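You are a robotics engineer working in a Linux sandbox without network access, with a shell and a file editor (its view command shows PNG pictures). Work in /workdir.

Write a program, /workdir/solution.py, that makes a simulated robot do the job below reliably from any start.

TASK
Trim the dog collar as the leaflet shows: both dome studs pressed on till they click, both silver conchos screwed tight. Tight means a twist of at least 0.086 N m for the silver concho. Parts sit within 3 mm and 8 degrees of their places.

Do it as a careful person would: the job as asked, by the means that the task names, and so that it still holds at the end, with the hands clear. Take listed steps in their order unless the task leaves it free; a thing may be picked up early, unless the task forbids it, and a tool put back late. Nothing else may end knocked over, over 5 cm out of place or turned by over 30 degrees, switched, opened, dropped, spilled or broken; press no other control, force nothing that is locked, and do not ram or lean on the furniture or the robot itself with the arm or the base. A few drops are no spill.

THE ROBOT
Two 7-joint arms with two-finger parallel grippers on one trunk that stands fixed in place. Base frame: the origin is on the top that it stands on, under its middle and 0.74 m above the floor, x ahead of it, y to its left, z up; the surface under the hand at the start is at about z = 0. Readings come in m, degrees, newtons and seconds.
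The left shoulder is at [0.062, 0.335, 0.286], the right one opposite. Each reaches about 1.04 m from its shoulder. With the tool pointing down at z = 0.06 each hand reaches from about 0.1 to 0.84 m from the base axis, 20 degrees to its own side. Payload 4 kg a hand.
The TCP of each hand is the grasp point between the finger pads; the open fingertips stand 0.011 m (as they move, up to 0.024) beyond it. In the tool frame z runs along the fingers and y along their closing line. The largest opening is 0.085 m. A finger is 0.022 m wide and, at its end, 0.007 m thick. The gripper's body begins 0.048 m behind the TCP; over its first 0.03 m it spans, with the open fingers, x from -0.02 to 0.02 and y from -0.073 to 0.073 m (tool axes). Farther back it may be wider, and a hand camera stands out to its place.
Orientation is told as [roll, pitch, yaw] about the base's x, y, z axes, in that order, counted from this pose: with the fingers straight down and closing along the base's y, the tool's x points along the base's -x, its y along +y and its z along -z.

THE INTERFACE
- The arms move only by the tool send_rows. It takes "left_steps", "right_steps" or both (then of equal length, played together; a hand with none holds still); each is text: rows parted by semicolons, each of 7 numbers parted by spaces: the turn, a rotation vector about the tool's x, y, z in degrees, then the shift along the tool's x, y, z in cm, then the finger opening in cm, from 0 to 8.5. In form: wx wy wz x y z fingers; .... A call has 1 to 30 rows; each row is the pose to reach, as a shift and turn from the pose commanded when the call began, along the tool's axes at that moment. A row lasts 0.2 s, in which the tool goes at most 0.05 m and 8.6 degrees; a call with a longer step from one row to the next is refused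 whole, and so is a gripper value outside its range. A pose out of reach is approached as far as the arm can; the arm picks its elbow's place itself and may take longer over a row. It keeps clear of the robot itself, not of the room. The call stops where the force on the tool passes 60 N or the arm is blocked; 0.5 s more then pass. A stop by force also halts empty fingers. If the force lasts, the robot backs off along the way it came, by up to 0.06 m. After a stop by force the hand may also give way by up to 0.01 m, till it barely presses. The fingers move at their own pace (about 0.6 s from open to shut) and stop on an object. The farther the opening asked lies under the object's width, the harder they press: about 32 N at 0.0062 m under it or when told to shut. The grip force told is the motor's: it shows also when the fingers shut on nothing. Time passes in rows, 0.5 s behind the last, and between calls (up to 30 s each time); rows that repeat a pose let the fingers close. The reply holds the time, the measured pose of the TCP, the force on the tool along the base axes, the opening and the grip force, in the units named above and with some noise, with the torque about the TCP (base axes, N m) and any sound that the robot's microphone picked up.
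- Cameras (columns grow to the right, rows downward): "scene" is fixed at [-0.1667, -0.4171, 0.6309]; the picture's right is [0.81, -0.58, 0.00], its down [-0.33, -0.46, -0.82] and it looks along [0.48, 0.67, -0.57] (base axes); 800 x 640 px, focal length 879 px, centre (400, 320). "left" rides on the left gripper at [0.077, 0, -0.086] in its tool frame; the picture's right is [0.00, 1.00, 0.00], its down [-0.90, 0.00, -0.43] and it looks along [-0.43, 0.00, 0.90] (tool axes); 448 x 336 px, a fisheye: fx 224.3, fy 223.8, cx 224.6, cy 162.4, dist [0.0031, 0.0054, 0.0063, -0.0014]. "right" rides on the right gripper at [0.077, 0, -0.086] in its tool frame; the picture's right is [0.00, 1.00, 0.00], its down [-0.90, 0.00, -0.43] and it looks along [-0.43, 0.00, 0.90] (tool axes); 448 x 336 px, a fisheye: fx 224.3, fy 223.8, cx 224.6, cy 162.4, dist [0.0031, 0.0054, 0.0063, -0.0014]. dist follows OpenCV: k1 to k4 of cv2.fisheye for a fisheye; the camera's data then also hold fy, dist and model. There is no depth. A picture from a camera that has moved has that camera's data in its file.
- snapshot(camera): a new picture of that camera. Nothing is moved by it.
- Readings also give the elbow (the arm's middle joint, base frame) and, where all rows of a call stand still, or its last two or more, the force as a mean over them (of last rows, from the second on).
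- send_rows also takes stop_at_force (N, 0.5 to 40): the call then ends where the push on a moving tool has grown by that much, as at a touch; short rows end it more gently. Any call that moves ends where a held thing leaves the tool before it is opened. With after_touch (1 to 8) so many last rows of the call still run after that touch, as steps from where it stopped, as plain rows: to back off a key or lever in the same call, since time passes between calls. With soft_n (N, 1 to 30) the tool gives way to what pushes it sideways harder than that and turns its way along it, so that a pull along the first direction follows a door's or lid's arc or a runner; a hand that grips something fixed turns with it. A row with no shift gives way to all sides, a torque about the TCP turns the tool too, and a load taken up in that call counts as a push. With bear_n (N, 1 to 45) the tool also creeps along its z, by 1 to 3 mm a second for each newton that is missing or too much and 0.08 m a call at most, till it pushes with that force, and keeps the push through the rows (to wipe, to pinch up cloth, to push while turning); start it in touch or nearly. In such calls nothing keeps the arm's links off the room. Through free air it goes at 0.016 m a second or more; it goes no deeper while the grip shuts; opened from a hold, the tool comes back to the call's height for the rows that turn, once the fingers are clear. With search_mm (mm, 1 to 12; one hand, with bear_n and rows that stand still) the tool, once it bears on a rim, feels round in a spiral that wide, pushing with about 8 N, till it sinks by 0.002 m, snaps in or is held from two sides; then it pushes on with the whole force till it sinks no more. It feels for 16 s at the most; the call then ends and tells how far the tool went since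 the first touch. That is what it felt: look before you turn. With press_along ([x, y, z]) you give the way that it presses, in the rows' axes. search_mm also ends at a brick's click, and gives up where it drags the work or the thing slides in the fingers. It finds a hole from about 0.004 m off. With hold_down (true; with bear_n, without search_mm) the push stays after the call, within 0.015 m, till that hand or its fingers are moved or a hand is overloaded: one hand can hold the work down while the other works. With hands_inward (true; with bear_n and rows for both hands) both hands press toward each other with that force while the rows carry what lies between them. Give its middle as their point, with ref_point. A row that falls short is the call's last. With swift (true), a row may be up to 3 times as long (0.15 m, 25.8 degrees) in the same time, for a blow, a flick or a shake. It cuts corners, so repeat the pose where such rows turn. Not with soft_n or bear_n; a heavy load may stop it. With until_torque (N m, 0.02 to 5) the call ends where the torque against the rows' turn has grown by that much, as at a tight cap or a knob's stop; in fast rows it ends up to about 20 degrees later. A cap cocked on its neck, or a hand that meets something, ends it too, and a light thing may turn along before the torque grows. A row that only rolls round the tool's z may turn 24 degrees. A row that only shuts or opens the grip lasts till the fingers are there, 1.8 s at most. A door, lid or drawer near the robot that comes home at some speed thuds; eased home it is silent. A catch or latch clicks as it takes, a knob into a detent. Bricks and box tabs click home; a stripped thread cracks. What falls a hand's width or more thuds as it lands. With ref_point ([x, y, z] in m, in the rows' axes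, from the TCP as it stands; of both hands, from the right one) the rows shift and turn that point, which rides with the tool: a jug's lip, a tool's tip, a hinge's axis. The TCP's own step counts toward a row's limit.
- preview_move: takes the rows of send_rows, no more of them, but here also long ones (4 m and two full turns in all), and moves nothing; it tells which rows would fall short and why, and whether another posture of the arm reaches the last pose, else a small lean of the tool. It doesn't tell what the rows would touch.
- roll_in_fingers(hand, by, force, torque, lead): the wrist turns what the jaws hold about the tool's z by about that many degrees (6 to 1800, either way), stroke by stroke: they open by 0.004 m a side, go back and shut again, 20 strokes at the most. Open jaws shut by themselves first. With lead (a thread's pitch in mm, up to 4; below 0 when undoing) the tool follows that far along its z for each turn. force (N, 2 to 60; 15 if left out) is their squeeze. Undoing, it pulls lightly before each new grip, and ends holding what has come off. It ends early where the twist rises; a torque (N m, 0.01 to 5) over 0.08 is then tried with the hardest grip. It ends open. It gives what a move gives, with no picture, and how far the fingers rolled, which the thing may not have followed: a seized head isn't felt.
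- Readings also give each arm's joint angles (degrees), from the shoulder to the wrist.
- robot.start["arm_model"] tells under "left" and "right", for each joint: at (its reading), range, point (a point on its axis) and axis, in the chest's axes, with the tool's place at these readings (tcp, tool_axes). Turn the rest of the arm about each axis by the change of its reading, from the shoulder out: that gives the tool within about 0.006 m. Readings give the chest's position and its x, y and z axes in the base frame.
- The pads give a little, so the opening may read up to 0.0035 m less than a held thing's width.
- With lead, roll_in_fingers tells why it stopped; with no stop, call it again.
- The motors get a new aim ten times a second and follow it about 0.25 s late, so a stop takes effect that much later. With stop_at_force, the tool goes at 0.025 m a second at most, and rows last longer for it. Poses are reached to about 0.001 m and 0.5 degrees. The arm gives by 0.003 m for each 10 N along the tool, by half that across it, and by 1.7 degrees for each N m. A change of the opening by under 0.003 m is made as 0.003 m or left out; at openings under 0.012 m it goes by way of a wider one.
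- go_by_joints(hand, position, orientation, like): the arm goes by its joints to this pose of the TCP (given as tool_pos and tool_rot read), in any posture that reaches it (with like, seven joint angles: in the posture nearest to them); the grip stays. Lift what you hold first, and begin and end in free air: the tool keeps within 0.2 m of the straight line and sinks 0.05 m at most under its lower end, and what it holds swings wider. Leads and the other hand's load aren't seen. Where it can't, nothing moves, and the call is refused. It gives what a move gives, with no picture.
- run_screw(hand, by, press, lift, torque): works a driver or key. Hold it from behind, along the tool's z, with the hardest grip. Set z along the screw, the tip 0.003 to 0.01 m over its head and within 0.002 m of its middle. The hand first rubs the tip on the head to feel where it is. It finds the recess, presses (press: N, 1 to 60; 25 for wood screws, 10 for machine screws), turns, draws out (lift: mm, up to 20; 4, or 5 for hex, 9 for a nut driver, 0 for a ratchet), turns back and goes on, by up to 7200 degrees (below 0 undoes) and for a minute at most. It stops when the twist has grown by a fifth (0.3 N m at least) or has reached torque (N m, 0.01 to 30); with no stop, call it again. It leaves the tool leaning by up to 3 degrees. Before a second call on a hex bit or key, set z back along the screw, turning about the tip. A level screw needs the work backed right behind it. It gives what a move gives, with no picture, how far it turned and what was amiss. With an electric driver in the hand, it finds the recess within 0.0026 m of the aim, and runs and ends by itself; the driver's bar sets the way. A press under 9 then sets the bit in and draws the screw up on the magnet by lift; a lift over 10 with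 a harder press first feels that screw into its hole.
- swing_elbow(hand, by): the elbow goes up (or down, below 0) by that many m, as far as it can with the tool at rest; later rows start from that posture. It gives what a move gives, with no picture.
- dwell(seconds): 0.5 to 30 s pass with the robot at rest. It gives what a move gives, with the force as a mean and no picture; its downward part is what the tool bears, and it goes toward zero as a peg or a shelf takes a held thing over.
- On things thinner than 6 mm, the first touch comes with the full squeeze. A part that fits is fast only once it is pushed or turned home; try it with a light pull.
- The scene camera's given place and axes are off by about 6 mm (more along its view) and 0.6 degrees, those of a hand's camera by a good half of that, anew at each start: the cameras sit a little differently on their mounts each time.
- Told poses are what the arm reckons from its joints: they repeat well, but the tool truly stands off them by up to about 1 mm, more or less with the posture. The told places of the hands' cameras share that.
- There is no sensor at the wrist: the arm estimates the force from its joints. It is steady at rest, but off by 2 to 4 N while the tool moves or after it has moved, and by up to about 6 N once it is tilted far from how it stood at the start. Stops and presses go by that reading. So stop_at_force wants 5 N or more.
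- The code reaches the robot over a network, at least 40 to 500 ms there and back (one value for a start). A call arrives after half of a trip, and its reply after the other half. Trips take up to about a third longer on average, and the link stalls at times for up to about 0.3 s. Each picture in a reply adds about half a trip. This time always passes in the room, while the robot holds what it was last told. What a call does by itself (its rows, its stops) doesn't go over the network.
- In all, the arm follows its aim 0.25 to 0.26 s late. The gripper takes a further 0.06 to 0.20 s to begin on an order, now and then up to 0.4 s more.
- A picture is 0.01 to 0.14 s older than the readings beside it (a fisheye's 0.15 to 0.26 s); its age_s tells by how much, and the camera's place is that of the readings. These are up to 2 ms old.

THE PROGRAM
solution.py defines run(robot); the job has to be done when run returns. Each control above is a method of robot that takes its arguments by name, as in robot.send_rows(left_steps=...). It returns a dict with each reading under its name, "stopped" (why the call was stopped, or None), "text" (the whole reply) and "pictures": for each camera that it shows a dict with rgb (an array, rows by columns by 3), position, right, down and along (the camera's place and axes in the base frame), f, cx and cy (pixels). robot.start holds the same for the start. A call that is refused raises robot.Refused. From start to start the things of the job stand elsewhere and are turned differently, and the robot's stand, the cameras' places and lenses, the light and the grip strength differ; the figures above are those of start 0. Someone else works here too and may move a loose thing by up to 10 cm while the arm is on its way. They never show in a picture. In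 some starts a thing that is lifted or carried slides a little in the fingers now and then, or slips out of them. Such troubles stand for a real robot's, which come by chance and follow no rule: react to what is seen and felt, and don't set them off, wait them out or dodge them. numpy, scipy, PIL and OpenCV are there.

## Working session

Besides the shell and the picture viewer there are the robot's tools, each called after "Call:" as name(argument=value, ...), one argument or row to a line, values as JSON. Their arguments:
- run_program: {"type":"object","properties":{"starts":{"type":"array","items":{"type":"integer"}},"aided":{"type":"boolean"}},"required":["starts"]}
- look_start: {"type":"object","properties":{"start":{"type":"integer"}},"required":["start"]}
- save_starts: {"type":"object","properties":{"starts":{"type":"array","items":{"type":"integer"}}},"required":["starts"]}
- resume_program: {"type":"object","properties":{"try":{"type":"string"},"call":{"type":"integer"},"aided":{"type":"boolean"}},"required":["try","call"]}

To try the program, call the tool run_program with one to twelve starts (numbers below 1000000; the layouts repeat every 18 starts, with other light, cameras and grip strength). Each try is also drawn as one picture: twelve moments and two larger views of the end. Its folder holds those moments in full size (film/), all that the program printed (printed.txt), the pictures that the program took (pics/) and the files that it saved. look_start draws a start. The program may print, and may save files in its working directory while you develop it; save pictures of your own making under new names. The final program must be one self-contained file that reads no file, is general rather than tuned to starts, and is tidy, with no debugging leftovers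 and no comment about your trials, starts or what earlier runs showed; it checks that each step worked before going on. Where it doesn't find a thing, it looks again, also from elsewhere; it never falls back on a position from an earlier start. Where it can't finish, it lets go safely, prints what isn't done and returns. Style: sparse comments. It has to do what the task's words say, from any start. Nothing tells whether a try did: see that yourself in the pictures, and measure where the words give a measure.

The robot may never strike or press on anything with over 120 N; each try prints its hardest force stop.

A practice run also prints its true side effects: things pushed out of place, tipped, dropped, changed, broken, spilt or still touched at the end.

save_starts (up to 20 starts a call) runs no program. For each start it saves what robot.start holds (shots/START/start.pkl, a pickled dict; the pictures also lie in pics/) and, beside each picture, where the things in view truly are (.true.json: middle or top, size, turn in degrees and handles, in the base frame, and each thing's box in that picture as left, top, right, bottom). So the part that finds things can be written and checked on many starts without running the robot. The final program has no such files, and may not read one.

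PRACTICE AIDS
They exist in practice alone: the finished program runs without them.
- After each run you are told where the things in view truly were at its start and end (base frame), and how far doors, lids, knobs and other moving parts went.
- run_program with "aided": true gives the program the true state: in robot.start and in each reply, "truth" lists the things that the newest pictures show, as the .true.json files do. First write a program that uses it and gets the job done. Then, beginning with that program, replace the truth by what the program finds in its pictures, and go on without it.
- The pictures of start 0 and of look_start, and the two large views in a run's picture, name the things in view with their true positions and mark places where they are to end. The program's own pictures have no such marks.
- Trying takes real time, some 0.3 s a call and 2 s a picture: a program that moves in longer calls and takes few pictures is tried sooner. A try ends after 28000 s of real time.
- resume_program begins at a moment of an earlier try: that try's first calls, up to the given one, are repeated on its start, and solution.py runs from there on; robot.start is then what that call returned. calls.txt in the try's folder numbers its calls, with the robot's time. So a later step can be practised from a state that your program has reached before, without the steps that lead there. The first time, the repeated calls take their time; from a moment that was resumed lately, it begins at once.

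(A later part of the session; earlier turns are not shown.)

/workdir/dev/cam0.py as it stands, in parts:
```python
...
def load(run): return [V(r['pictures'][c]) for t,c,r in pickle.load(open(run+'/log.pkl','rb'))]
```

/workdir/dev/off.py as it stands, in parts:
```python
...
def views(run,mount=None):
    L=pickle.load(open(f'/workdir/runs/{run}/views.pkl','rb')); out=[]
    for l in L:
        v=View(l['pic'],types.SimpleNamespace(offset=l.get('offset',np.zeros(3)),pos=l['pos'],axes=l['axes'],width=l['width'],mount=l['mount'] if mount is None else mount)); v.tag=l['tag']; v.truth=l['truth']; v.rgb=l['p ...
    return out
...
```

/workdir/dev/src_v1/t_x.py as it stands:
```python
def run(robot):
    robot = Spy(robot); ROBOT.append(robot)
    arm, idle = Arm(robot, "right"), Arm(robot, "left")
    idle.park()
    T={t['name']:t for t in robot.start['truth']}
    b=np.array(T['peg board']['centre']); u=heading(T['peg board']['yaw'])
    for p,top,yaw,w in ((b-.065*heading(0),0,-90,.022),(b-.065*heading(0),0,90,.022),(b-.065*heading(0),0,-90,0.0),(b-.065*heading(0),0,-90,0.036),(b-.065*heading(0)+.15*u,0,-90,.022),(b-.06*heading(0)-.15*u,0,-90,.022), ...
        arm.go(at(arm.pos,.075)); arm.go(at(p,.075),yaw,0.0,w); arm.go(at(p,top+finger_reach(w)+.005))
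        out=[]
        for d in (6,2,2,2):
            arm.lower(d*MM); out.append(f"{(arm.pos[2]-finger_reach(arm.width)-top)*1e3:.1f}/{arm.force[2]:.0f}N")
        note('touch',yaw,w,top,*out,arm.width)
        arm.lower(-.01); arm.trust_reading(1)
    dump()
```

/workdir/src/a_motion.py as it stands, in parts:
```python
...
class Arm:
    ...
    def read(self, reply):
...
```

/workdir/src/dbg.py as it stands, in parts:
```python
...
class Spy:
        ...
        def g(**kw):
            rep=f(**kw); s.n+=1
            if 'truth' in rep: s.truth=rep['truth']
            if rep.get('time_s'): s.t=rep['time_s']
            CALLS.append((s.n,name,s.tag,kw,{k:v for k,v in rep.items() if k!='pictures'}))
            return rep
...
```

```bash
cd /workdir && cat > dev/strokes.py <<'E'
import sys,glob,re,numpy as np
allf=[];allt=[]
for d in sorted(sum([glob.glob(f'/workdir/runs/{p}*') for p in sys.argv[1:]],[])):
    try: L=open(d+'/notes.txt').read().split('\n')
    except: continue
    S=[]
    for l in L:
        m=re.search(r'stroke (-?[\d.]+) (-?\d+) g(\d+) F(-?\d+) TRUE\[(.*?)\] y(-?\d+)',l)
        if m: S.append((float(m[1]),int(m[2]),int(m[3]),int(m[4]),int(m[6]),float(m[5].split()[2])))
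        m=re.search(r'screwed (\[.*?\])(.*)',l)
        if m and S:
            n=len(eval(m[1])); free,fin=S[:-n],S[-n:]
            ys=[s[4] for s in S]; dy=[(a-b+90)%360-90 for a,b in zip(ys,ys[1:])]
            cmd=sum(s[1] for s in free[1:]); 
            print(d[-11:],f"free n{len(free)} mean {np.mean([s[0] for s in free]):.3f} sd {np.std([s[0] for s in free]):.3f} | fin mean {np.mean([s[0] for s in fin]):.3f} g{np.median([s[2] for s in fin]):.0f} total {free[0][1]+sum(dy)} slipfree {cmd-sum(dy[:len(free)-1])} creep {dy[-n:]}",m[2])
            allf+=[s[0] for s in free[:-1]]; allt+=[s[0] for s in fin[1:] if s[2]<24]
            S=[]
print(np.mean(allf),np.std(allf),len(allf),np.mean(allt),np.std(allt),len(allt))
E
python3 dev/strokes.py 027 028 029 03
```

```text
/027_start1 free n18 mean 0.024 sd 0.113 | fin mean 0.216 g19 total 2083 slipfree 3 creep [14, 8, 3, 3, 6] 
/027_start1 free n18 mean -0.010 sd 0.095 | fin mean 0.216 g19 total 2083 slipfree 2 creep [17, 5, 4, 3, 5] 
/027_start3 free n18 mean 0.074 sd 0.080 | fin mean 0.132 g19 total 2084 slipfree 1 creep [3, 21, 4, 4, 2] 
/027_start3 free n18 mean -0.015 sd 0.086 | fin mean 0.088 g19 total 2093 slipfree 2 creep [10, 11, 4, 4, 4, 1, 2, 1, 2, 2, 1, 0, 1] 
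028_start16 free n17 mean -0.012 sd 0.150 | fin mean 0.114 g19 total 2090 slipfree -9 creep [16, 9, 3, 4, 5, 1, 2, 1] 
028_start16 free n18 mean 0.006 sd 0.107 | fin mean 0.118 g19 total 2082 slipfree -1 creep [13, 3, 4, 6, 4, 0] 
/028_start2 free n18 mean 0.000 sd 0.071 | fin mean 0.164 g21 total 2082 slipfree 1 creep [13, 3, 6, 3, 5] 
/028_start2 free n18 mean 0.029 sd 0.114 | fin mean 0.244 g21 total 2082 slipfree 0 creep [16, 5, 3, 4, 4] 
/028_start6 free n18 mean 0.038 sd 0.144 | fin mean 0.136 g18 total 2081 slipfree 10 creep [20, 3, 4, 4, 5] 
/028_start7 free n17 mean -0.043 sd 0.096 | fin mean 0.053 g20 total 2094 slipfree -9 creep [17, 4, 4, 6, 5, 0, 2, 1, 3, 2, 1] 
/028_start7 free n18 mean -0.009 sd 0.116 | fin mean 0.204 g20 total 2089 slipfree 1 creep [16, 8, 6, 5, 3] 
029_start13 free n18 mean 0.004 sd 0.070 | fin mean 0.190 g20 total 2077 slipfree 0 creep [14, 5, 1, 3, 4] 
029_start13 free n17 mean 0.003 sd 0.074 | fin mean 0.113 g20 total 2087 slipfree -2 creep [17, 8, 3, 4, 4, 0, 2, 2, 2, 2, 1] 
0.0030275229357798143 0.10841226603099044 218 0.12958904109589042 0.11142216837743654 73
```

```bash
cd /workdir && grep -l roll_in runs/*/calls.txt | head -20; grep -h -i -E "rolled|twist" runs/0[01]*/printed.txt | cut -c1-250 | head -40; cat src/t_x.py; ls dev
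```

```text
runs/008_start13/calls.txt
runs/009_start13/calls.txt
runs/010_start13/calls.txt
    | fingers rolled: 360.0
    | fingers rolled: 360.0
    | fingers rolled: 360.0
    | fingers rolled: 360.0
    | fingers rolled: 360.0
roll t 310.8 [0.2808, 0.0418, 0.0355] [2.1, -0.2, 133.2] F [0.4, 0.0, 0.7] T [0.06, 0.04, -0.11] w 0.0344 0.0 the twist at the wrist rose to the torque asked for
    | fingers rolled: 266.0
    | stopped: the twist at the wrist rose to the torque asked for
roll t 322.8 [0.2807, 0.0421, 0.0354] [2.0, -0.3, 124.8] F [0.2, -1.1, -0.2] T [0.18, -0.12, -0.08] w 0.0344 0.1 the twist at the wrist rose to the torque asked for
    | fingers rolled: 9.0
    | stopped: the twist at the wrist rose to the torque asked for
roll t 334.3 [0.2806, 0.0422, 0.0354] [1.8, 0.1, 117.9] F [1.1, -2.1, -0.3] T [0.29, 0.13, -0.13] w 0.0344 0.0 the twist at the wrist rose to the torque asked for
    | fingers rolled: 2.0
    | stopped: the twist at the wrist rose to the torque asked for
twist [0.2807, 0.0413, 0.0348] [0.0, 0.3, 150.7] F [-0.8, -2.6, 13.6] Tz -0.11 J 99.3 -32.5 (73.0, 34.0, 321.0, [0.282, 0.041, 0.014])  
twist [0.2808, 0.0414, 0.0347] [0.0, 0.1, 143.6] F [-0.6, -1.8, 14.2] Tz -0.02 J 99.4 -39.0 (73.0, 27.0, 314.0, [0.282, 0.041, 0.014])  
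twist [0.2809, 0.0414, 0.0346] [-0.2, -0.1, 137.0] F [-1.1, -1.8, 14.3] Tz -0.17 J 100.0 -44.5 (73.0, 21.0, 308.0, [0.282, 0.041, 0.014])  
twist [0.2809, 0.0415, 0.0345] [-0.2, 0.2, 129.6] F [-1.1, -1.5, 12.8] Tz 0.03 J 100.5 -51.8 (73.0, 13.0, 300.0, [0.282, 0.041, 0.014])  
twist [0.2812, 0.0415, 0.0343] [-0.1, 0.0, 122.6] F [-0.7, -1.9, 15.0] Tz -0.09 J 100.5 -58.4 (73.0, 7.0, 294.0, [0.282, 0.041, 0.014])  
twist [0.2813, 0.0415, 0.0342] [0.0, -0.1, 115.8] F [0.5, -2.0, 14.1] Tz -0.02 J 100.9 -64.4 (73.0, 0.0, 287.0, [0.282, 0.041, 0.014])  
twist [0.2813, 0.0417, 0.034] [-0.2, 0.2, 108.6] F [-0.7, -2.7, 13.2] Tz 0.03 J 101.3 -71.6 (73.0, -7.0, 280.0, [0.282, 0.041, 0.014])  
twist [0.2815, 0.0417, 0.034] [-0.1, 0.0, 101.6] F [-1.2, -2.0, 15.1] Tz -0.03 J 101.3 -78.2 (73.0, -14.0, 273.0, [0.282, 0.041, 0.014])  
twist [0.2815, 0.0417, 0.0339] [-0.2, -0.2, 94.7] F [0.5, -2.3, 14.5] Tz -0.03 J 101.8 -84.2 (73.0, -21.0, 266.0, [0.282, 0.041, 0.014])  
twist [0.2816, 0.0418, 0.0339] [-0.1, -0.1, 87.6] F [0.9, -0.5, 13.7] Tz -0.03 J 101.9 -91.4 (73.0, -28.0, 259.0, [0.282, 0.041, 0.014])  
twist [0.2816, 0.0418, 0.0338] [-0.2, -0.2, 80.6] F [2.1, -0.7, 13.7] Tz 0.01 J 102.1 -98.0 (73.0, -35.0, 252.0, [0.282, 0.041, 0.014])  
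twist [0.2816, 0.0418, 0.0338] [-0.2, -0.2, 73.3] F [1.2, -2.4, 12.2] Tz -0.18 J 102.5 -104.8 (73.0, -42.0, 245.0, [0.282, 0.041, 0.014])  
twist [0.2816, 0.0417, 0.0338] [-0.3, -0.3, 66.5] F [3.2, -0.7, 10.8] Tz 0.05 J 102.7 -111.4 (73.0, -49.0, 238.0, [0.282, 0.041, 0.014])  
twist [0.2816, 0.0418, 0.0339] [-0.3, -0.2, 59.8] F [2.7, -0.3, 12.6] Tz -0.09 J 102.8 -118.1 (73.0, -55.0, 232.0, [0.282, 0.041, 0.014])  
twist [0.2816, 0.0418, 0.0339] [-0.3, -0.2, 52.5] F [1.1, -2.1, 12.2] Tz -0.02 J 103.1 -125.1 (73.0, -62.0, 225.0, [0.281, 0.041, 0.014])  
twist [0.2815, 0.0418, 0.0339] [-0.3, -0.3, 45.5] F [1.4, 0.3, 11.6] Tz -0.08 J 103.2 -131.9 (73.0, -69.0, 218.0, [0.281, 0.041, 0.014])  
twist [0.2815, 0.0417, 0.0338] [-0.3, -0.3, 38.7] F [0.4, 0.4, 12.1] Tz -0.03 J 103.4 -138.6 (73.0, -76.0, 211.0, [0.281, 0.041, 0.014])  
twist [0.2815, 0.0417, 0.0338] [-0.3, -0.3, 31.5] F [2.2, 0.9, 12.8] Tz -0.08 J 103.6 -145.5 (73.0, -83.0, 204.0, [0.281, 0.041, 0.014])  
twist [0.2815, 0.0416, 0.0337] [-0.2, -0.3, 24.7] F [0.7, 0.0, 12.3] Tz -0.03 J 103.6 -152.0 (73.0, -90.0, 197.0, [0.281, 0.041, 0.014])  
twist [0.2815, 0.0417, 0.0337] [-0.3, -0.2, 17.7] F [1.8, -1.1, 11.5] Tz -0.04 J 103.6 -159.2 (73.0, -97.0, 190.0, [0.281, 0.041, 0.014])  
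twist [0.2815, 0.0417, 0.0336] [-0.3, -0.3, 10.5] F [1.5, -2.3, 11.6] Tz -0.05 J 103.9 -166.0 (73.0, -104.0, 183.0, [0.281, 0.041, 0.014])  
twist [0.2815, 0.0415, 0.0335] [0.1, -0.3, 3.5] F [0.4, -2.5, 12.6] Tz -0.07 J 103.8 -172.5 (73.0, -111.0, 176.0, [0.281, 0.041, 0.014])  
twist 0.0344 129.9 0.0228 F [-1.3, -3.7, 16.3] Tz -0.02 J -51.5 (73.0, -141.0, 146.0)  
twist 0.0341 115.0 0.0228 F [-2.6, -3.6, 17.0] Tz -0.09 J -65.7 (73.0, -156.0, 131.0)  
twist 0.0341 110.4 0.0228 F [-2.2, -3.0, 17.2] Tz 0.08 J -69.9 (73.0, -161.0, 126.0)  
twist 0.0339 106.1 0.0228 F [-1.7, -2.8, 16.7] Tz 0.08 J -74.2 (73.0, -164.0, 123.0)  

def run(robot):
    robot = Spy(robot); ROBOT.append(robot)
    robot.start=dict(robot.start); robot.start['arm_model']=ARM_MODEL
    arm = Arm(robot, "right"); arm.shift_heights(1.6e-3,[])
    def P():
        arm.look()
        return [t for t in robot.truth if t['name']=='brass plate'][0]
    for press, sq in ((0,.0195),(2,.0195),(4,.0195),(2,0),(4,0),(6,0),(1,.0195),(1,0.017)):
        arm.fingers(.035); arm.rise(.06)
        t=P(); yaw=t['yaw']%180
        place=at(t['centre'],finger_reach(.022))
        arm.go(at(place,.05),yaw,0.0); arm.settle(place+4*MM*UP,yaw,0.0,.4*MM); arm.lower(arm.pos[2]-place[2]+press*MM)
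        z0,f0=arm.tips(),arm.force[2]
        arm.fingers(.027); arm.fingers(sq)
        s=f"press {press} sq {sq} tips {z0*1e3:.1f} F{f0:.0f} -> {arm.tips()*1e3:.1f} F{arm.force[2]:.0f} w{arm.width*1e3:.1f} g{arm.grip:.0f}"
        try:
            arm.lower(-.012-press*MM); t=P(); s+=f" up {t['foot_top_z']} tilt {t['tilt']} tips {arm.tips()*1e3:.1f} w{arm.width*1e3:.1f}"
            arm.fingers(0.0); t=P(); s+=f" shut {t['foot_top_z']} tilt {t['tilt']} w{arm.width*1e3:.1f}"
            arm.lower(arm.tips())
        except Trouble as e: s+=' LOST'
        print(s)
    dump()
a.png
axis.py
b.png
cal13.npz
calls.py
cam0.py
dropset.py
kin.py
lib0.py
m_left0.png
m_left1.png
m_right0.png
m_right1.png
m_scene0.png
m_scene1.png
model.py
mont.py
off.py
ref.pkl
slips.py
src_v1
strokes.py
sum.py
t1.py
t10.py
t11.py
t12.py
t13.py
t2.py
t3.py
t4.py
t5.py
t6.py
t7.py
t8.py
t9.py
t_axis.py
t_con.py
t_list.py
t_list2.py
t_ov.py
t_ros.py
t_seek.py
vm.py
yaws.py
```

```bash
cd /workdir && python3 - <<'E'
import pickle,numpy as np
C=pickle.load(open('runs/028_start7/calls.pkl','rb'))
for n,name,tag,kw,r in C:
    if 343<=n<=384 and name=='send_rows':
        print(n, np.round(np.array(r['right_tool_pos'])*1e3,1), r['right_tool_rot'][2], 'F',r['right_force'],'T',r['right_torque'],'w',r['right_gripper_width'],r['right_grip_force'])
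V=pickle.load(open('runs/028_start7/views.pkl','rb'))
print(V[-1]['offset'])
for t in V[-1]['truth']: print(t)
E
```

```text
343 [232.5 184.4  33.8] -47.9 F [-0.2, -3.3, 5.5] T [0.07, 0.11, 0.04] w 0.022 19.5
344 [231.4 185.1  32.8] -167.8 F [-2.4, -4.4, 6.2] T [0.17, -0.15, 0.03] w 0.022 19.7
345 [231.3 185.1  32.8] -167.7 F [-1.8, -1.6, -0.5] T [0.22, -0.22, 0.07] w 0.0336 0.1
346 [232.3 184.6  33.4] -47.8 F [0.0, -4.3, 5.6] T [0.19, 0.19, 0.03] w 0.022 20.0
347 [231.5 185.2  32.5] -168.0 F [-2.0, -1.5, 2.8] T [0.09, 0.0, 0.07] w 0.022 20.2
348 [231.4 185.2  32.5] -168.0 F [-0.6, 0.1, -1.6] T [0.07, -0.05, 0.07] w 0.0336 0.1
349 [232.  184.3  34. ] -47.9 F [0.1, -3.4, 8.4] T [-0.03, 0.2, 0.11] w 0.022 19.7
350 [231.1 185.5  32.9] -167.8 F [0.1, -2.6, 4.7] T [0.03, 0.2, 0.07] w 0.022 20.5
351 [231.  185.4  32.9] -167.8 F [0.9, -1.2, -1.5] T [0.12, 0.05, -0.03] w 0.0336 0.1
352 [231.9 184.7  33.3] -48.1 F [-2.0, -5.0, 7.7] T [0.29, -0.07, -0.06] w 0.022 19.6
353 [231.4 186.   32.4] -77.8 F [-1.8, -1.0, 2.8] T [0.15, -0.09, 0.13] w 0.0228 19.2
354 [231.4 186.   32.4] -77.8 F [-1.0, -0.9, -1.1] T [0.19, -0.02, 0.0] w 0.0332 0.0
355 [232.4 184.7  34. ] -114.2 F [-2.4, -3.7, 9.4] T [-0.09, 0.04, 0.06] w 0.0228 20.0
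356 [233.3 185.8  32.7] -149.9 F [1.3, 0.0, 3.1] T [0.16, 0.12, -0.1] w 0.0224 20.2
357 [233.4 185.8  32.6] -150.0 F [-0.6, -0.1, -2.0] T [0.15, 0.01, -0.16] w 0.0328 0.1
358 [231.7 184.7  33.4] -47.9 F [0.4, -2.9, 5.3] T [0.03, 0.19, 0.01] w 0.0228 19.5
359 [231.9 185.8  32.5] -89.9 F [-1.6, -0.9, 3.9] T [0.04, -0.06, 0.04] w 0.0228 20.3
360 [231.9 185.7  32.4] -89.9 F [-0.8, -1.1, -1.0] T [0.08, -0.03, -0.04] w 0.0328 0.1
361 [232.2 184.7  33.4] -114.0 F [-0.3, -4.5, 6.6] T [0.24, 0.28, -0.02] w 0.0228 19.6
362 [233.4 185.   32.4] -162.1 F [0.0, -1.5, 3.2] T [0.13, 0.0, -0.09] w 0.0224 19.2
363 [233.4 184.9  32.3] -162.1 F [-0.7, -0.1, -1.7] T [0.13, 0.0, -0.09] w 0.0328 0.1
364 [232.4 184.9  33.8] -48.2 F [0.3, -1.8, 6.4] T [-0.07, -0.06, 0.08] w 0.022 19.9
365 [232.2 186.   32.2] -102.1 F [0.7, -1.3, 6.5] T [0.14, 0.07, 0.12] w 0.0228 19.8
366 [232.1 186.   32.2] -102.1 F [0.0, -1.0, 1.7] T [0.2, 0.14, 0.01] w 0.0328 0.1
367 [232.  184.9  34.1] -114.1 F [-1.2, -3.6, 9.2] T [0.15, 0.03, 0.07] w 0.022 19.5
368 [233.  185.6  32.4] -144.0 F [1.5, -3.5, 4.6] T [0.55, 0.14, -0.08] w 0.022 20.1
369 [233.  185.4  32.3] -144.0 F [1.3, -1.5, 0.1] T [0.43, 0.19, 0.02] w 0.0336 0.1
370 [232.5 184.9  34.1] -47.9 F [-0.6, -4.5, 8.6] T [0.03, 0.14, -0.1] w 0.0224 19.8
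371 [232.1 186.5  32.6] -84.1 F [-0.9, -1.0, 4.5] T [0.02, -0.09, 0.09] w 0.022 17.5
372 [232.  186.5  32.6] -84.1 F [-0.3, -1.0, -0.1] T [0.07, -0.02, 0.06] w 0.0324 0.0
373 [232.3 184.9  33.6] -114.3 F [0.0, -2.9, 7.5] T [0.03, 0.23, 0.09] w 0.022 19.8
374 [233.4 185.5  32.4] -155.8 F [-0.9, -2.1, 3.4] T [0.09, -0.23, 0.13] w 0.0228 18.3
375 [233.4 185.5  32.4] -155.7 F [-1.2, -0.7, -1.6] T [0.16, -0.23, 0.0] w 0.0328 0.3
376 [231.8 185.3  33.5] -48.3 F [-1.9, -3.7, 7.1] T [0.02, 0.06, 0.03] w 0.0224 19.6
377 [232.3 186.   32.4] -95.8 F [2.2, -0.3, 4.4] T [-0.04, 0.16, 0.05] w 0.0224 20.7
378 [232.3 186.   32.4] -95.9 F [1.1, -0.4, 0.1] T [-0.01, 0.19, -0.12] w 0.0328 0.1
379 [232.4 184.7  33.5] -114.0 F [-0.4, -4.8, 7.2] T [0.16, 0.17, -0.01] w 0.0224 19.8
380 [233.2 185.6  32.5] -167.8 F [-1.5, -2.5, 5.2] T [0.19, -0.3, 0.29] w 0.0228 20.9
381 [233.2 185.6  32.4] -167.9 F [-2.3, -1.1, -0.1] T [0.24, -0.3, 0.19] w 0.0328 0.0
382 [232.  185.1  33.9] -48.1 F [-2.4, -3.4, 7.5] T [0.06, -0.07, 0.13] w 0.0228 33.9
383 [232.  185.8  32.4] -77.6 F [-1.4, -1.1, 4.5] T [0.06, -0.11, 0.28] w 0.0228 33.6
384 [231.9 185.7  32.4] -77.6 F [-0.8, -0.6, -0.3] T [0.08, -0.03, 0.08] w 0.0328 0.1
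[0.         0.         0.00043358]
{'name': 'dog collar', 'centre': [0.243, 0.106, 0.006], 'size': [0.425, 0.046, 0.014], 'yaw': 95.0, 'tilt': 0, 'foot_top_z': [-0.001, 0.013]}
{'name': 'brass plate', 'centre': [0.242, 0.109, 0.006], 'size': [0.072, 0.022, 0.002], 'yaw': 95.0, 'tilt': 0, 'foot_top_z': [0.005, 0.007]}
{'name': 'leather rosette', 'centre': [0.236, 0.185, 0.006], 'size': [0.036, 0.036, 0.004], 'yaw': -85.0, 'tilt': 0, 'foot_top_z': [0.004, 0.008]}
{'name': 'leather rosette', 'centre': [0.248, 0.033, 0.007], 'size': [0.036, 0.036, 0.004], 'yaw': -80.0, 'tilt': 0, 'foot_top_z': [0.005, 0.009]}
{'name': 'silver concho', 'centre': [0.236, 0.185, 0.014], 'size': [0.023, 0.023, 0.011], 'yaw': 162.0, 'tilt': 0, 'foot_top_z': [0.008, 0.019]}
{'name': 'dome stud', 'centre': [0.24, 0.136, 0.013], 'size': [0.013, 0.013, 0.01], 'yaw': 114.0, 'tilt': 0, 'foot_top_z': [0.007, 0.018]}
{'name': 'silver concho', 'centre': [0.249, 0.034, 0.018], 'size': [0.023, 0.023, 0.011], 'yaw': 98.0, 'tilt': 0, 'foot_top_z': [0.012, 0.023]}
{'name': 'dome stud', 'centre': [0.245, 0.082, 0.013], 'size': [0.013, 0.013, 0.01], 'yaw': 94.0, 'tilt': 0, 'foot_top_z': [0.007, 0.018]}
{'name': 'leather ring', 'centre': [0.26, -0.24, 0.006], 'size': [0.031, 0.031, 0.011], 'yaw': -90.0, 'tilt': 0, 'foot_top_z': [0.0, 0.011]}
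{'name': 'leather ring', 'centre': [0.33, -0.24, 0.006], 'size': [0.036, 0.036, 0.011], 'yaw': -90.0, 'tilt': 0, 'foot_top_z': [0.0, 0.011]}
{'name': 'peg board', 'centre': [0.349, 0.172, 0.01], 'size': [0.445, 0.06, 0.02], 'yaw': -93.0, 'tilt': 0, 'foot_top_z': [0.0, 0.02]}
{'name': 'leather ring', 'centre': [0.26, -0.31, 0.006], 'size': [0.034, 0.034, 0.011], 'yaw': -90.0, 'tilt': 0, 'foot_top_z': [0.0, 0.011]}
{'name': 'leather ring', 'centre': [0.33, -0.31, 0.006], 'size': [0.036, 0.036, 0.011], 'yaw': -90.0, 'tilt': 0, 'foot_top_z': [0.0, 0.011]}
{'name': 'maul head', 'centre': [0.42, -0.295, 0.031], 'size': [0.054, 0.054, 0.062], 'yaw': -90.0, 'tilt': 0, 'foot_top_z': [0.0, 0.062]}
{'name': 'collar leaflet', 'centre': [0.594, -0.012, 0.133], 'size': [0.42, 0.193, 0.265], 'yaw': -89.0, 'tilt': 0, 'foot_top_z': [0.0, 0.265]}
```

```bash
cd /workdir && for r in 008 009 010; do echo == $r; grep -n roll_in runs/${r}_start13/calls.txt | cut -c1-220; done; grep -n -A3 -E "^roll" runs/008_start13/printed.txt | cut -c1-250 | head -70;  grep -n -A3 -E "^roll" runs/009_start13/printed.txt runs/010_start13/printed.txt | cut -c1-270 | head -70
```

```text
== 008
99:99 154.0 s roll_in_fingers
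101:101 186.1 s roll_in_fingers
103:103 217.7 s roll_in_fingers
105:105 249.9 s roll_in_fingers
107:107 282.0 s roll_in_fingers
109:109 310.8 s roll_in_fingers
111:111 322.8 s roll_in_fingers
113:113 334.3 s roll_in_fingers
== 009
99:99 154.0 s roll_in_fingers
101:101 186.1 s roll_in_fingers
103:103 217.7 s roll_in_fingers
105:105 249.9 s roll_in_fingers
107:107 282.0 s roll_in_fingers
== 010
99:99 154.0 s roll_in_fingers
101:101 186.1 s roll_in_fingers
103:103 217.7 s roll_in_fingers
105:105 249.9 s roll_in_fingers
107:107 282.0 s roll_in_fingers
1:roll t 154.0 [0.2826, 0.0412, 0.037] [0.1, -0.2, -179.8] F [0.3, -0.4, -0.3] T [0.13, 0.03, -0.19] w 0.0344 0.0 
2-    | fingers rolled: 360.0
3-    | strokes: 3
4-   TRUTH [('dog collar', [0.293, 0.113, 0.006], 83.0, 0, [-0.001, 0.013], {}), ('silver concho', [0.408, 0.218, 0.022], 92.0, 0, [0.017, 0.028], {}), ('silver concho', [0.283, 0.041, 0.017], 95.0, 0, [0.012, 0.023], {})]
5:roll t 186.1 [0.2824, 0.041, 0.0366] [0.1, -0.9, -179.8] F [-0.2, -0.8, -0.1] T [0.13, 0.06, -0.05] w 0.0344 0.0 
6-    | fingers rolled: 360.0
7-    | strokes: 4
8-   TRUTH [('dog collar', [0.294, 0.112, 0.006], 82.0, 0, [-0.001, 0.013], {}), ('silver concho', [0.408, 0.218, 0.022], 92.0, 0, [0.017, 0.028], {}), ('silver concho', [0.283, 0.04, 0.016], 96.0, 0, [0.011, 0.022], {})]
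9:roll t 217.7 [0.2815, 0.0408, 0.036] [0.6, -0.9, 179.9] F [1.0, -0.1, 2.0] T [0.07, 0.17, -0.07] w 0.0344 0.0 
10-    | fingers rolled: 360.0
11-    | strokes: 4
12-   TRUTH [('dog collar', [0.294, 0.111, 0.006], 80.0, 0, [-0.001, 0.013], {}), ('silver concho', [0.408, 0.218, 0.022], 92.0, 0, [0.017, 0.028], {}), ('silver concho', [0.281, 0.04, 0.016], 98.0, 0, [0.01, 0.021], {})]
13:roll t 249.9 [0.2819, 0.0415, 0.0362] [0.7, -0.9, 179.8] F [1.0, 0.4, 0.2] T [0.08, 0.06, 0.03] w 0.0344 0.1 
14-    | fingers rolled: 360.0
15-    | strokes: 4
16-   TRUTH [('dog collar', [0.296, 0.112, 0.006], 78.0, 0, [-0.001, 0.013], {}), ('silver concho', [0.408, 0.218, 0.022], 92.0, 0, [0.017, 0.028], {}), ('silver concho', [0.281, 0.041, 0.015], 101.0, 0, [0.01, 0.02], {})]
17:roll t 282.0 [0.2817, 0.0414, 0.0361] [1.0, -1.5, 179.5] F [1.8, -1.5, 0.7] T [0.18, 0.29, -0.12] w 0.0344 0.1 
18-    | fingers rolled: 360.0
19-    | strokes: 4
20-   TRUTH [('dog collar', [0.298, 0.111, 0.006], 77.0, 0, [-0.001, 0.013], {}), ('silver concho', [0.408, 0.218, 0.022], 92.0, 0, [0.017, 0.028], {}), ('silver concho', [0.281, 0.041, 0.014], 103.0, 0, [0.009, 0.02], {})]
21:roll t 310.8 [0.2808, 0.0418, 0.0355] [2.1, -0.2, 133.2] F [0.4, 0.0, 0.7] T [0.06, 0.04, -0.11] w 0.0344 0.0 the twist at the wrist rose to the torque asked for
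22-    | fingers rolled: 266.0
23-    | strokes: 4
24-    | stopped: the twist at the wrist rose to the torque asked for
--
26:roll t 322.8 [0.2807, 0.0421, 0.0354] [2.0, -0.3, 124.8] F [0.2, -1.1, -0.2] T [0.18, -0.12, -0.08] w 0.0344 0.1 the twist at the wrist rose to the torque asked for
27-    | fingers rolled: 9.0
28-    | strokes: 2
29-    | stopped: the twist at the wrist rose to the torque asked for
--
31:roll t 334.3 [0.2806, 0.0422, 0.0354] [1.8, 0.1, 117.9] F [1.1, -2.1, -0.3] T [0.29, 0.13, -0.13] w 0.0344 0.0 the twist at the wrist rose to the torque asked for
32-    | fingers rolled: 2.0
33-    | strokes: 2
34-    | stopped: the twist at the wrist rose to the torque asked for
```

```bash
cd /workdir && for r in 011 012 013 014 015 016 017 018 019; do for d in runs/${r}_*; do echo "== $d $(wc -l < $d/printed.txt)"; tail -12 $d/printed.txt | cut -c1-200; done; done 2>/dev/null | head -150
```

```text
== runs/011_start13 6
over 128.6 [0.2862, 0.0405, 0.042] Fz 0.3 ([0.293, 0.111, 0.006], 83.0, [0.286, 0.04, 0.022], 0)  
touch 3 130.9 [0.2863, 0.0409, 0.0387] Fz 7.9 ([0.293, 0.111, 0.006], 83.0, [0.286, 0.04, 0.018], 0)  
up 132.0 [0.2861, 0.0402, 0.0438] Fz -0.1 ([0.293, 0.111, 0.006], 83.0, [0.286, 0.04, 0.024], 0)  
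over 133.2 [0.2859, 0.0402, 0.0418] Fz 0.9 ([0.293, 0.111, 0.006], 83.0, [0.286, 0.04, 0.021], 0)  
touch 2 135.5 [0.285, 0.0403, 0.0374] Fz 5.4 ([0.296, 0.112, 0.006], 83.0, [0.287, 0.04, 0.018], 0)  
up 136.7 [0.2849, 0.0398, 0.0432] Fz -2.4 ([0.296, 0.111, 0.012], 83.0, [0.287, 0.039, 0.024], 0)  
== runs/012_start0 14
  File "solution.py", line 183, in run
    try: collect(robot)
         ~~~~~~~^^^^^^^
  File "solution.py", line 190, in collect
    L.park(); print('left',L.pos,L.joints)
    ~~~~~~^^
  File "solution.py", line 131, in park
    self.go([0.47, side * 0.36, 0.66], 180.0, 30.0, step=0.04)
    ~~~~~~~^^^^^^^^^^^^^^^^^^^^^^^^^^^^^^^^^^^^^^^^^^^^^^^^^^^
  File "solution.py", line 113, in go
    raise Trouble(f"the {self.side} arm fell short ({self.stopped or 'out of reach'})")
<run_path>.Trouble: the left arm fell short (stopped in row 11 (left hand): the arm was blocked; the commanded pose is now the measured one)
== runs/012_start1 12
-1.0 1.0
left [0.4708 0.3611 0.6602] [ 14.2   4.9  26.9  40.1  -8.3 106.    7.5]
Traceback (most recent call last):
  File "solution.py", line 183, in run
    try: collect(robot)
         ~~~~~~~^^^^^^^
  File "solution.py", line 207, in collect
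    q,lean=reach(o+s*u,ty,.06); A.go(q,ty,lean,.03); A.look()
                                ~~~~^^^^^^^^^^^^^^^
  File "solution.py", line 113, in go
    raise Trouble(f"the {self.side} arm fell short ({self.stopped or 'out of reach'})")
<run_path>.Trouble: the right arm fell short (out of reach)
== runs/012_start8 10
-1.0 1.0
left [0.471  0.3591 0.6594] [-147.4   -9.3 -114.9   38.8  -23.9  108.2   16.9]
rosette 0 [56.1 56.2 -1.1 61.4  1.2 62.4 32.7] [0.2 0.  0.1]
concho 0 [52.1 49.5 -1.9 76.6  1.9 53.8 35.6] [-0.5 -0.4 -0.2]
stud 0 [48.5 45.  -1.3 86.6  0.8 48.2 40.2] [ 0.2 -0.4  0.4]
plate 0 [41.9 39.7 -2.2 98.8  1.7 41.5 45.1] [-0.3 -0.6  0. ]
stud 0 [ 34.4  35.4  -2.7 108.7   3.2  36.   50.7] [0.  0.3 0.2]
rosette 0 [ 26.6  33.1  -4.  114.4   3.8  32.7  56.9] [ 0.1  0.1 -0.4]
concho 0 [ 17.5  30.9  -5.  119.5   4.9  29.9  64. ] [-0.7  0.4  0.2]
[-0.2 -0.4  0.4] 0.0 0.1 | [ 0.  -0.1  0.2] 0.0 -0.3 | [0.5 0.1 0. ] 0.0 0.1 | [0.3 0.2 0. ] 0.0 0.1 | [0.3 0.2 0. ] 0.0 0.1 | [0.2 0.3 0. ] 0.0 -0.3 | 
[-0.3 -0.5 -0.1] | [0.7 0.4 0. ] | [-0.6 -0.6  0.1] | [0.1 0.3 0. ] | [-0.1 -0.3 -0.3] | [-0.3 -0.1 -0.1] | [-0.2 -0.1 -0.3] | [0.5 0.5 0.4] | 
== runs/013_start0 15
0.17 0.26 0.13 [(-30, 1), (-60, 1), (-90, 0), (-120, 0), (-150, 0), (-180, 0), (-210, 0)]
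0.18 0.26 0.139 [(-30, 1), (-60, 0), (-90, 0), (-120, 0), (-150, 0), (-180, 0), (-210, 0)]
0.18 0.28 0.13 [(-30, 1), (-60, 1), (-90, 0), (-120, 0), (-150, 0), (-180, 0), (-210, 0)]
0.19 0.28 0.139 [(-30, 1), (-60, 0), (-90, 0), (-120, 0), (-150, 0), (-180, 0), (-210, 0)]
0.19 0.33 0.13 [(-30, 1), (-60, 0), (-90, 0), (-120, 0), (-150, 0), (-180, 0), (-210, 0)]
0.2 0.3 0.143 [(-30, 1), (-60, 0), (-90, 0), (-120, 0), (-150, 0), (-180, 0), (-210, 0)]
0.2 0.35 0.141 [(-30, 0), (-60, 0), (-90, 0), (-120, 0), (-150, 0), (-180, 0), (-210, 0)]
0.21 0.33 0.15 [(-30, 0), (-60, 0), (-90, 0), (-120, 0), (-150, 0), (-180, 0), (-210, 0)]
[ 0.2 -0.4  0.1] 0.0 0.2 | [ 0.4 -0.1 -0.1] 0.0 0.2 | [ 0.1 -0.4  0. ] 0.0 0.2 | [ 0.   0.  -0.4] 0.0 0.2 | [0.2 0.2 0.1] 0.0 0.2 | [ 0.  -0.2 -0.1] 0.0 0.2 | [-0.2 -0.2 -0.8] 0.0 0.2 | [0.3 0.  1.2] 
[ 0.3  0.  -0.2] | [ 0.2  0.  -1.1] | [ 0.2 -0.1 -2.2] | [ 0.2 -0.2 -3.5] | [ 0.2 -0.1 -4.3] | 
[-0.1  0.4  0. ] 0.0 -0.2 | [0.6 0.1 0.1] 0.0 -0.2 | [0.2 0.1 0.3] 0.0 -0.2 | [0.1 0.2 0.2] 0.0 -0.2 | [-0.1  0.4  0.4] 0.0 -0.2 | [ 0.1 -0.7 -0.8] 0.0 -0.2 | [-0.1 -0.8 -0.7] 0.0 -0.2 | [0.5 0.5 0.7]
[ 0.6  0.5 -0.9] | [ 0.5  0.5 -1.8] | [ 0.6  0.4 -3. ] | [ 0.5  0.1 -3.9] | [ 0.5  0.3 -5. ] | 
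== runs/014_start1 3
left [0.5205 0.3353 0.7207] [14.1 -9.7 10.6 65.5  4.7 64.4 -2.6]
rosette 20 [ 76.2  68.5  10.5  37.1 -18.2  56.4  23.6] [ 0.6 -0.3  0.1]
concho 2 [ 77.4  67.4  15.4  36.7 -15.5  75.3  22. ] [ 0.2 -0.3  0.2]
== runs/014_start16 3
left [0.5202 0.3351 0.7199] [10.5 -9.8  8.2 66.   3.2 63.9 -1.6]
rosette 22 [ 70.2  69.4  17.6  36.5 -31.   57.7  39.1] [ 0.7 -0.5  0.6]
concho 4 [ 71.7  68.3  24.2  36.1 -25.3  75.3  35.9] [-0.7  0.1  0.2]
== runs/014_start2 1
left [0.5202 0.3294 0.7199] [11.  -9.8  7.5 66.   4.1 63.8 -2.5]
== runs/014_start7 1
left [0.5199 0.3279 0.7199] [-12.9  -9.5  -8.7  65.8  -4.9  63.7   3.2]
== runs/015_start13 1
Not done: the collar is not where it was
== runs/016_start13 1
Not done: the stud does not go over the post
== runs/017_start13 0
== runs/018_start13 11
Traceback (most recent call last):
  File "solution.py", line 797, in run
    job.pick(kind,x); goal=job.bring_over(x)
                           ~~~~~~~~~~~~~~^^^
  File "solution.py", line 680, in bring_over
    raise Trouble("the collar is not where it was")
<run_path>.Trouble: the collar is not where it was
== runs/019_start13 13
  File "<frozen runpy>", line 203, in _run_module_as_main
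  File "<frozen runpy>", line 88, in _run_code
  File "solution.py", line 824, in run
    view=job.look_down_on(job.on_collar(x),yaw,CARRY_HEIGHT,0.0); job.check_hold(view); job.aim_at(x,view)
  File "solution.py", line 514, in look_down_on
    self.arm.go(place(lean), yaw, lean, opening)
    ~~~~~~~~~~~^^^^^^^^^^^^^^^^^^^^^^^^^^^^^^^^^
  File "solution.py", line 116, in go
    raise Trouble(f"the {self.side} arm fell short ({self.stopped or 'out of reach'})")
<run_path>.Trouble: the right arm fell short (stopped in row 4 (right hand): the held thing left the tool; the commanded pose is now the measured one)
```

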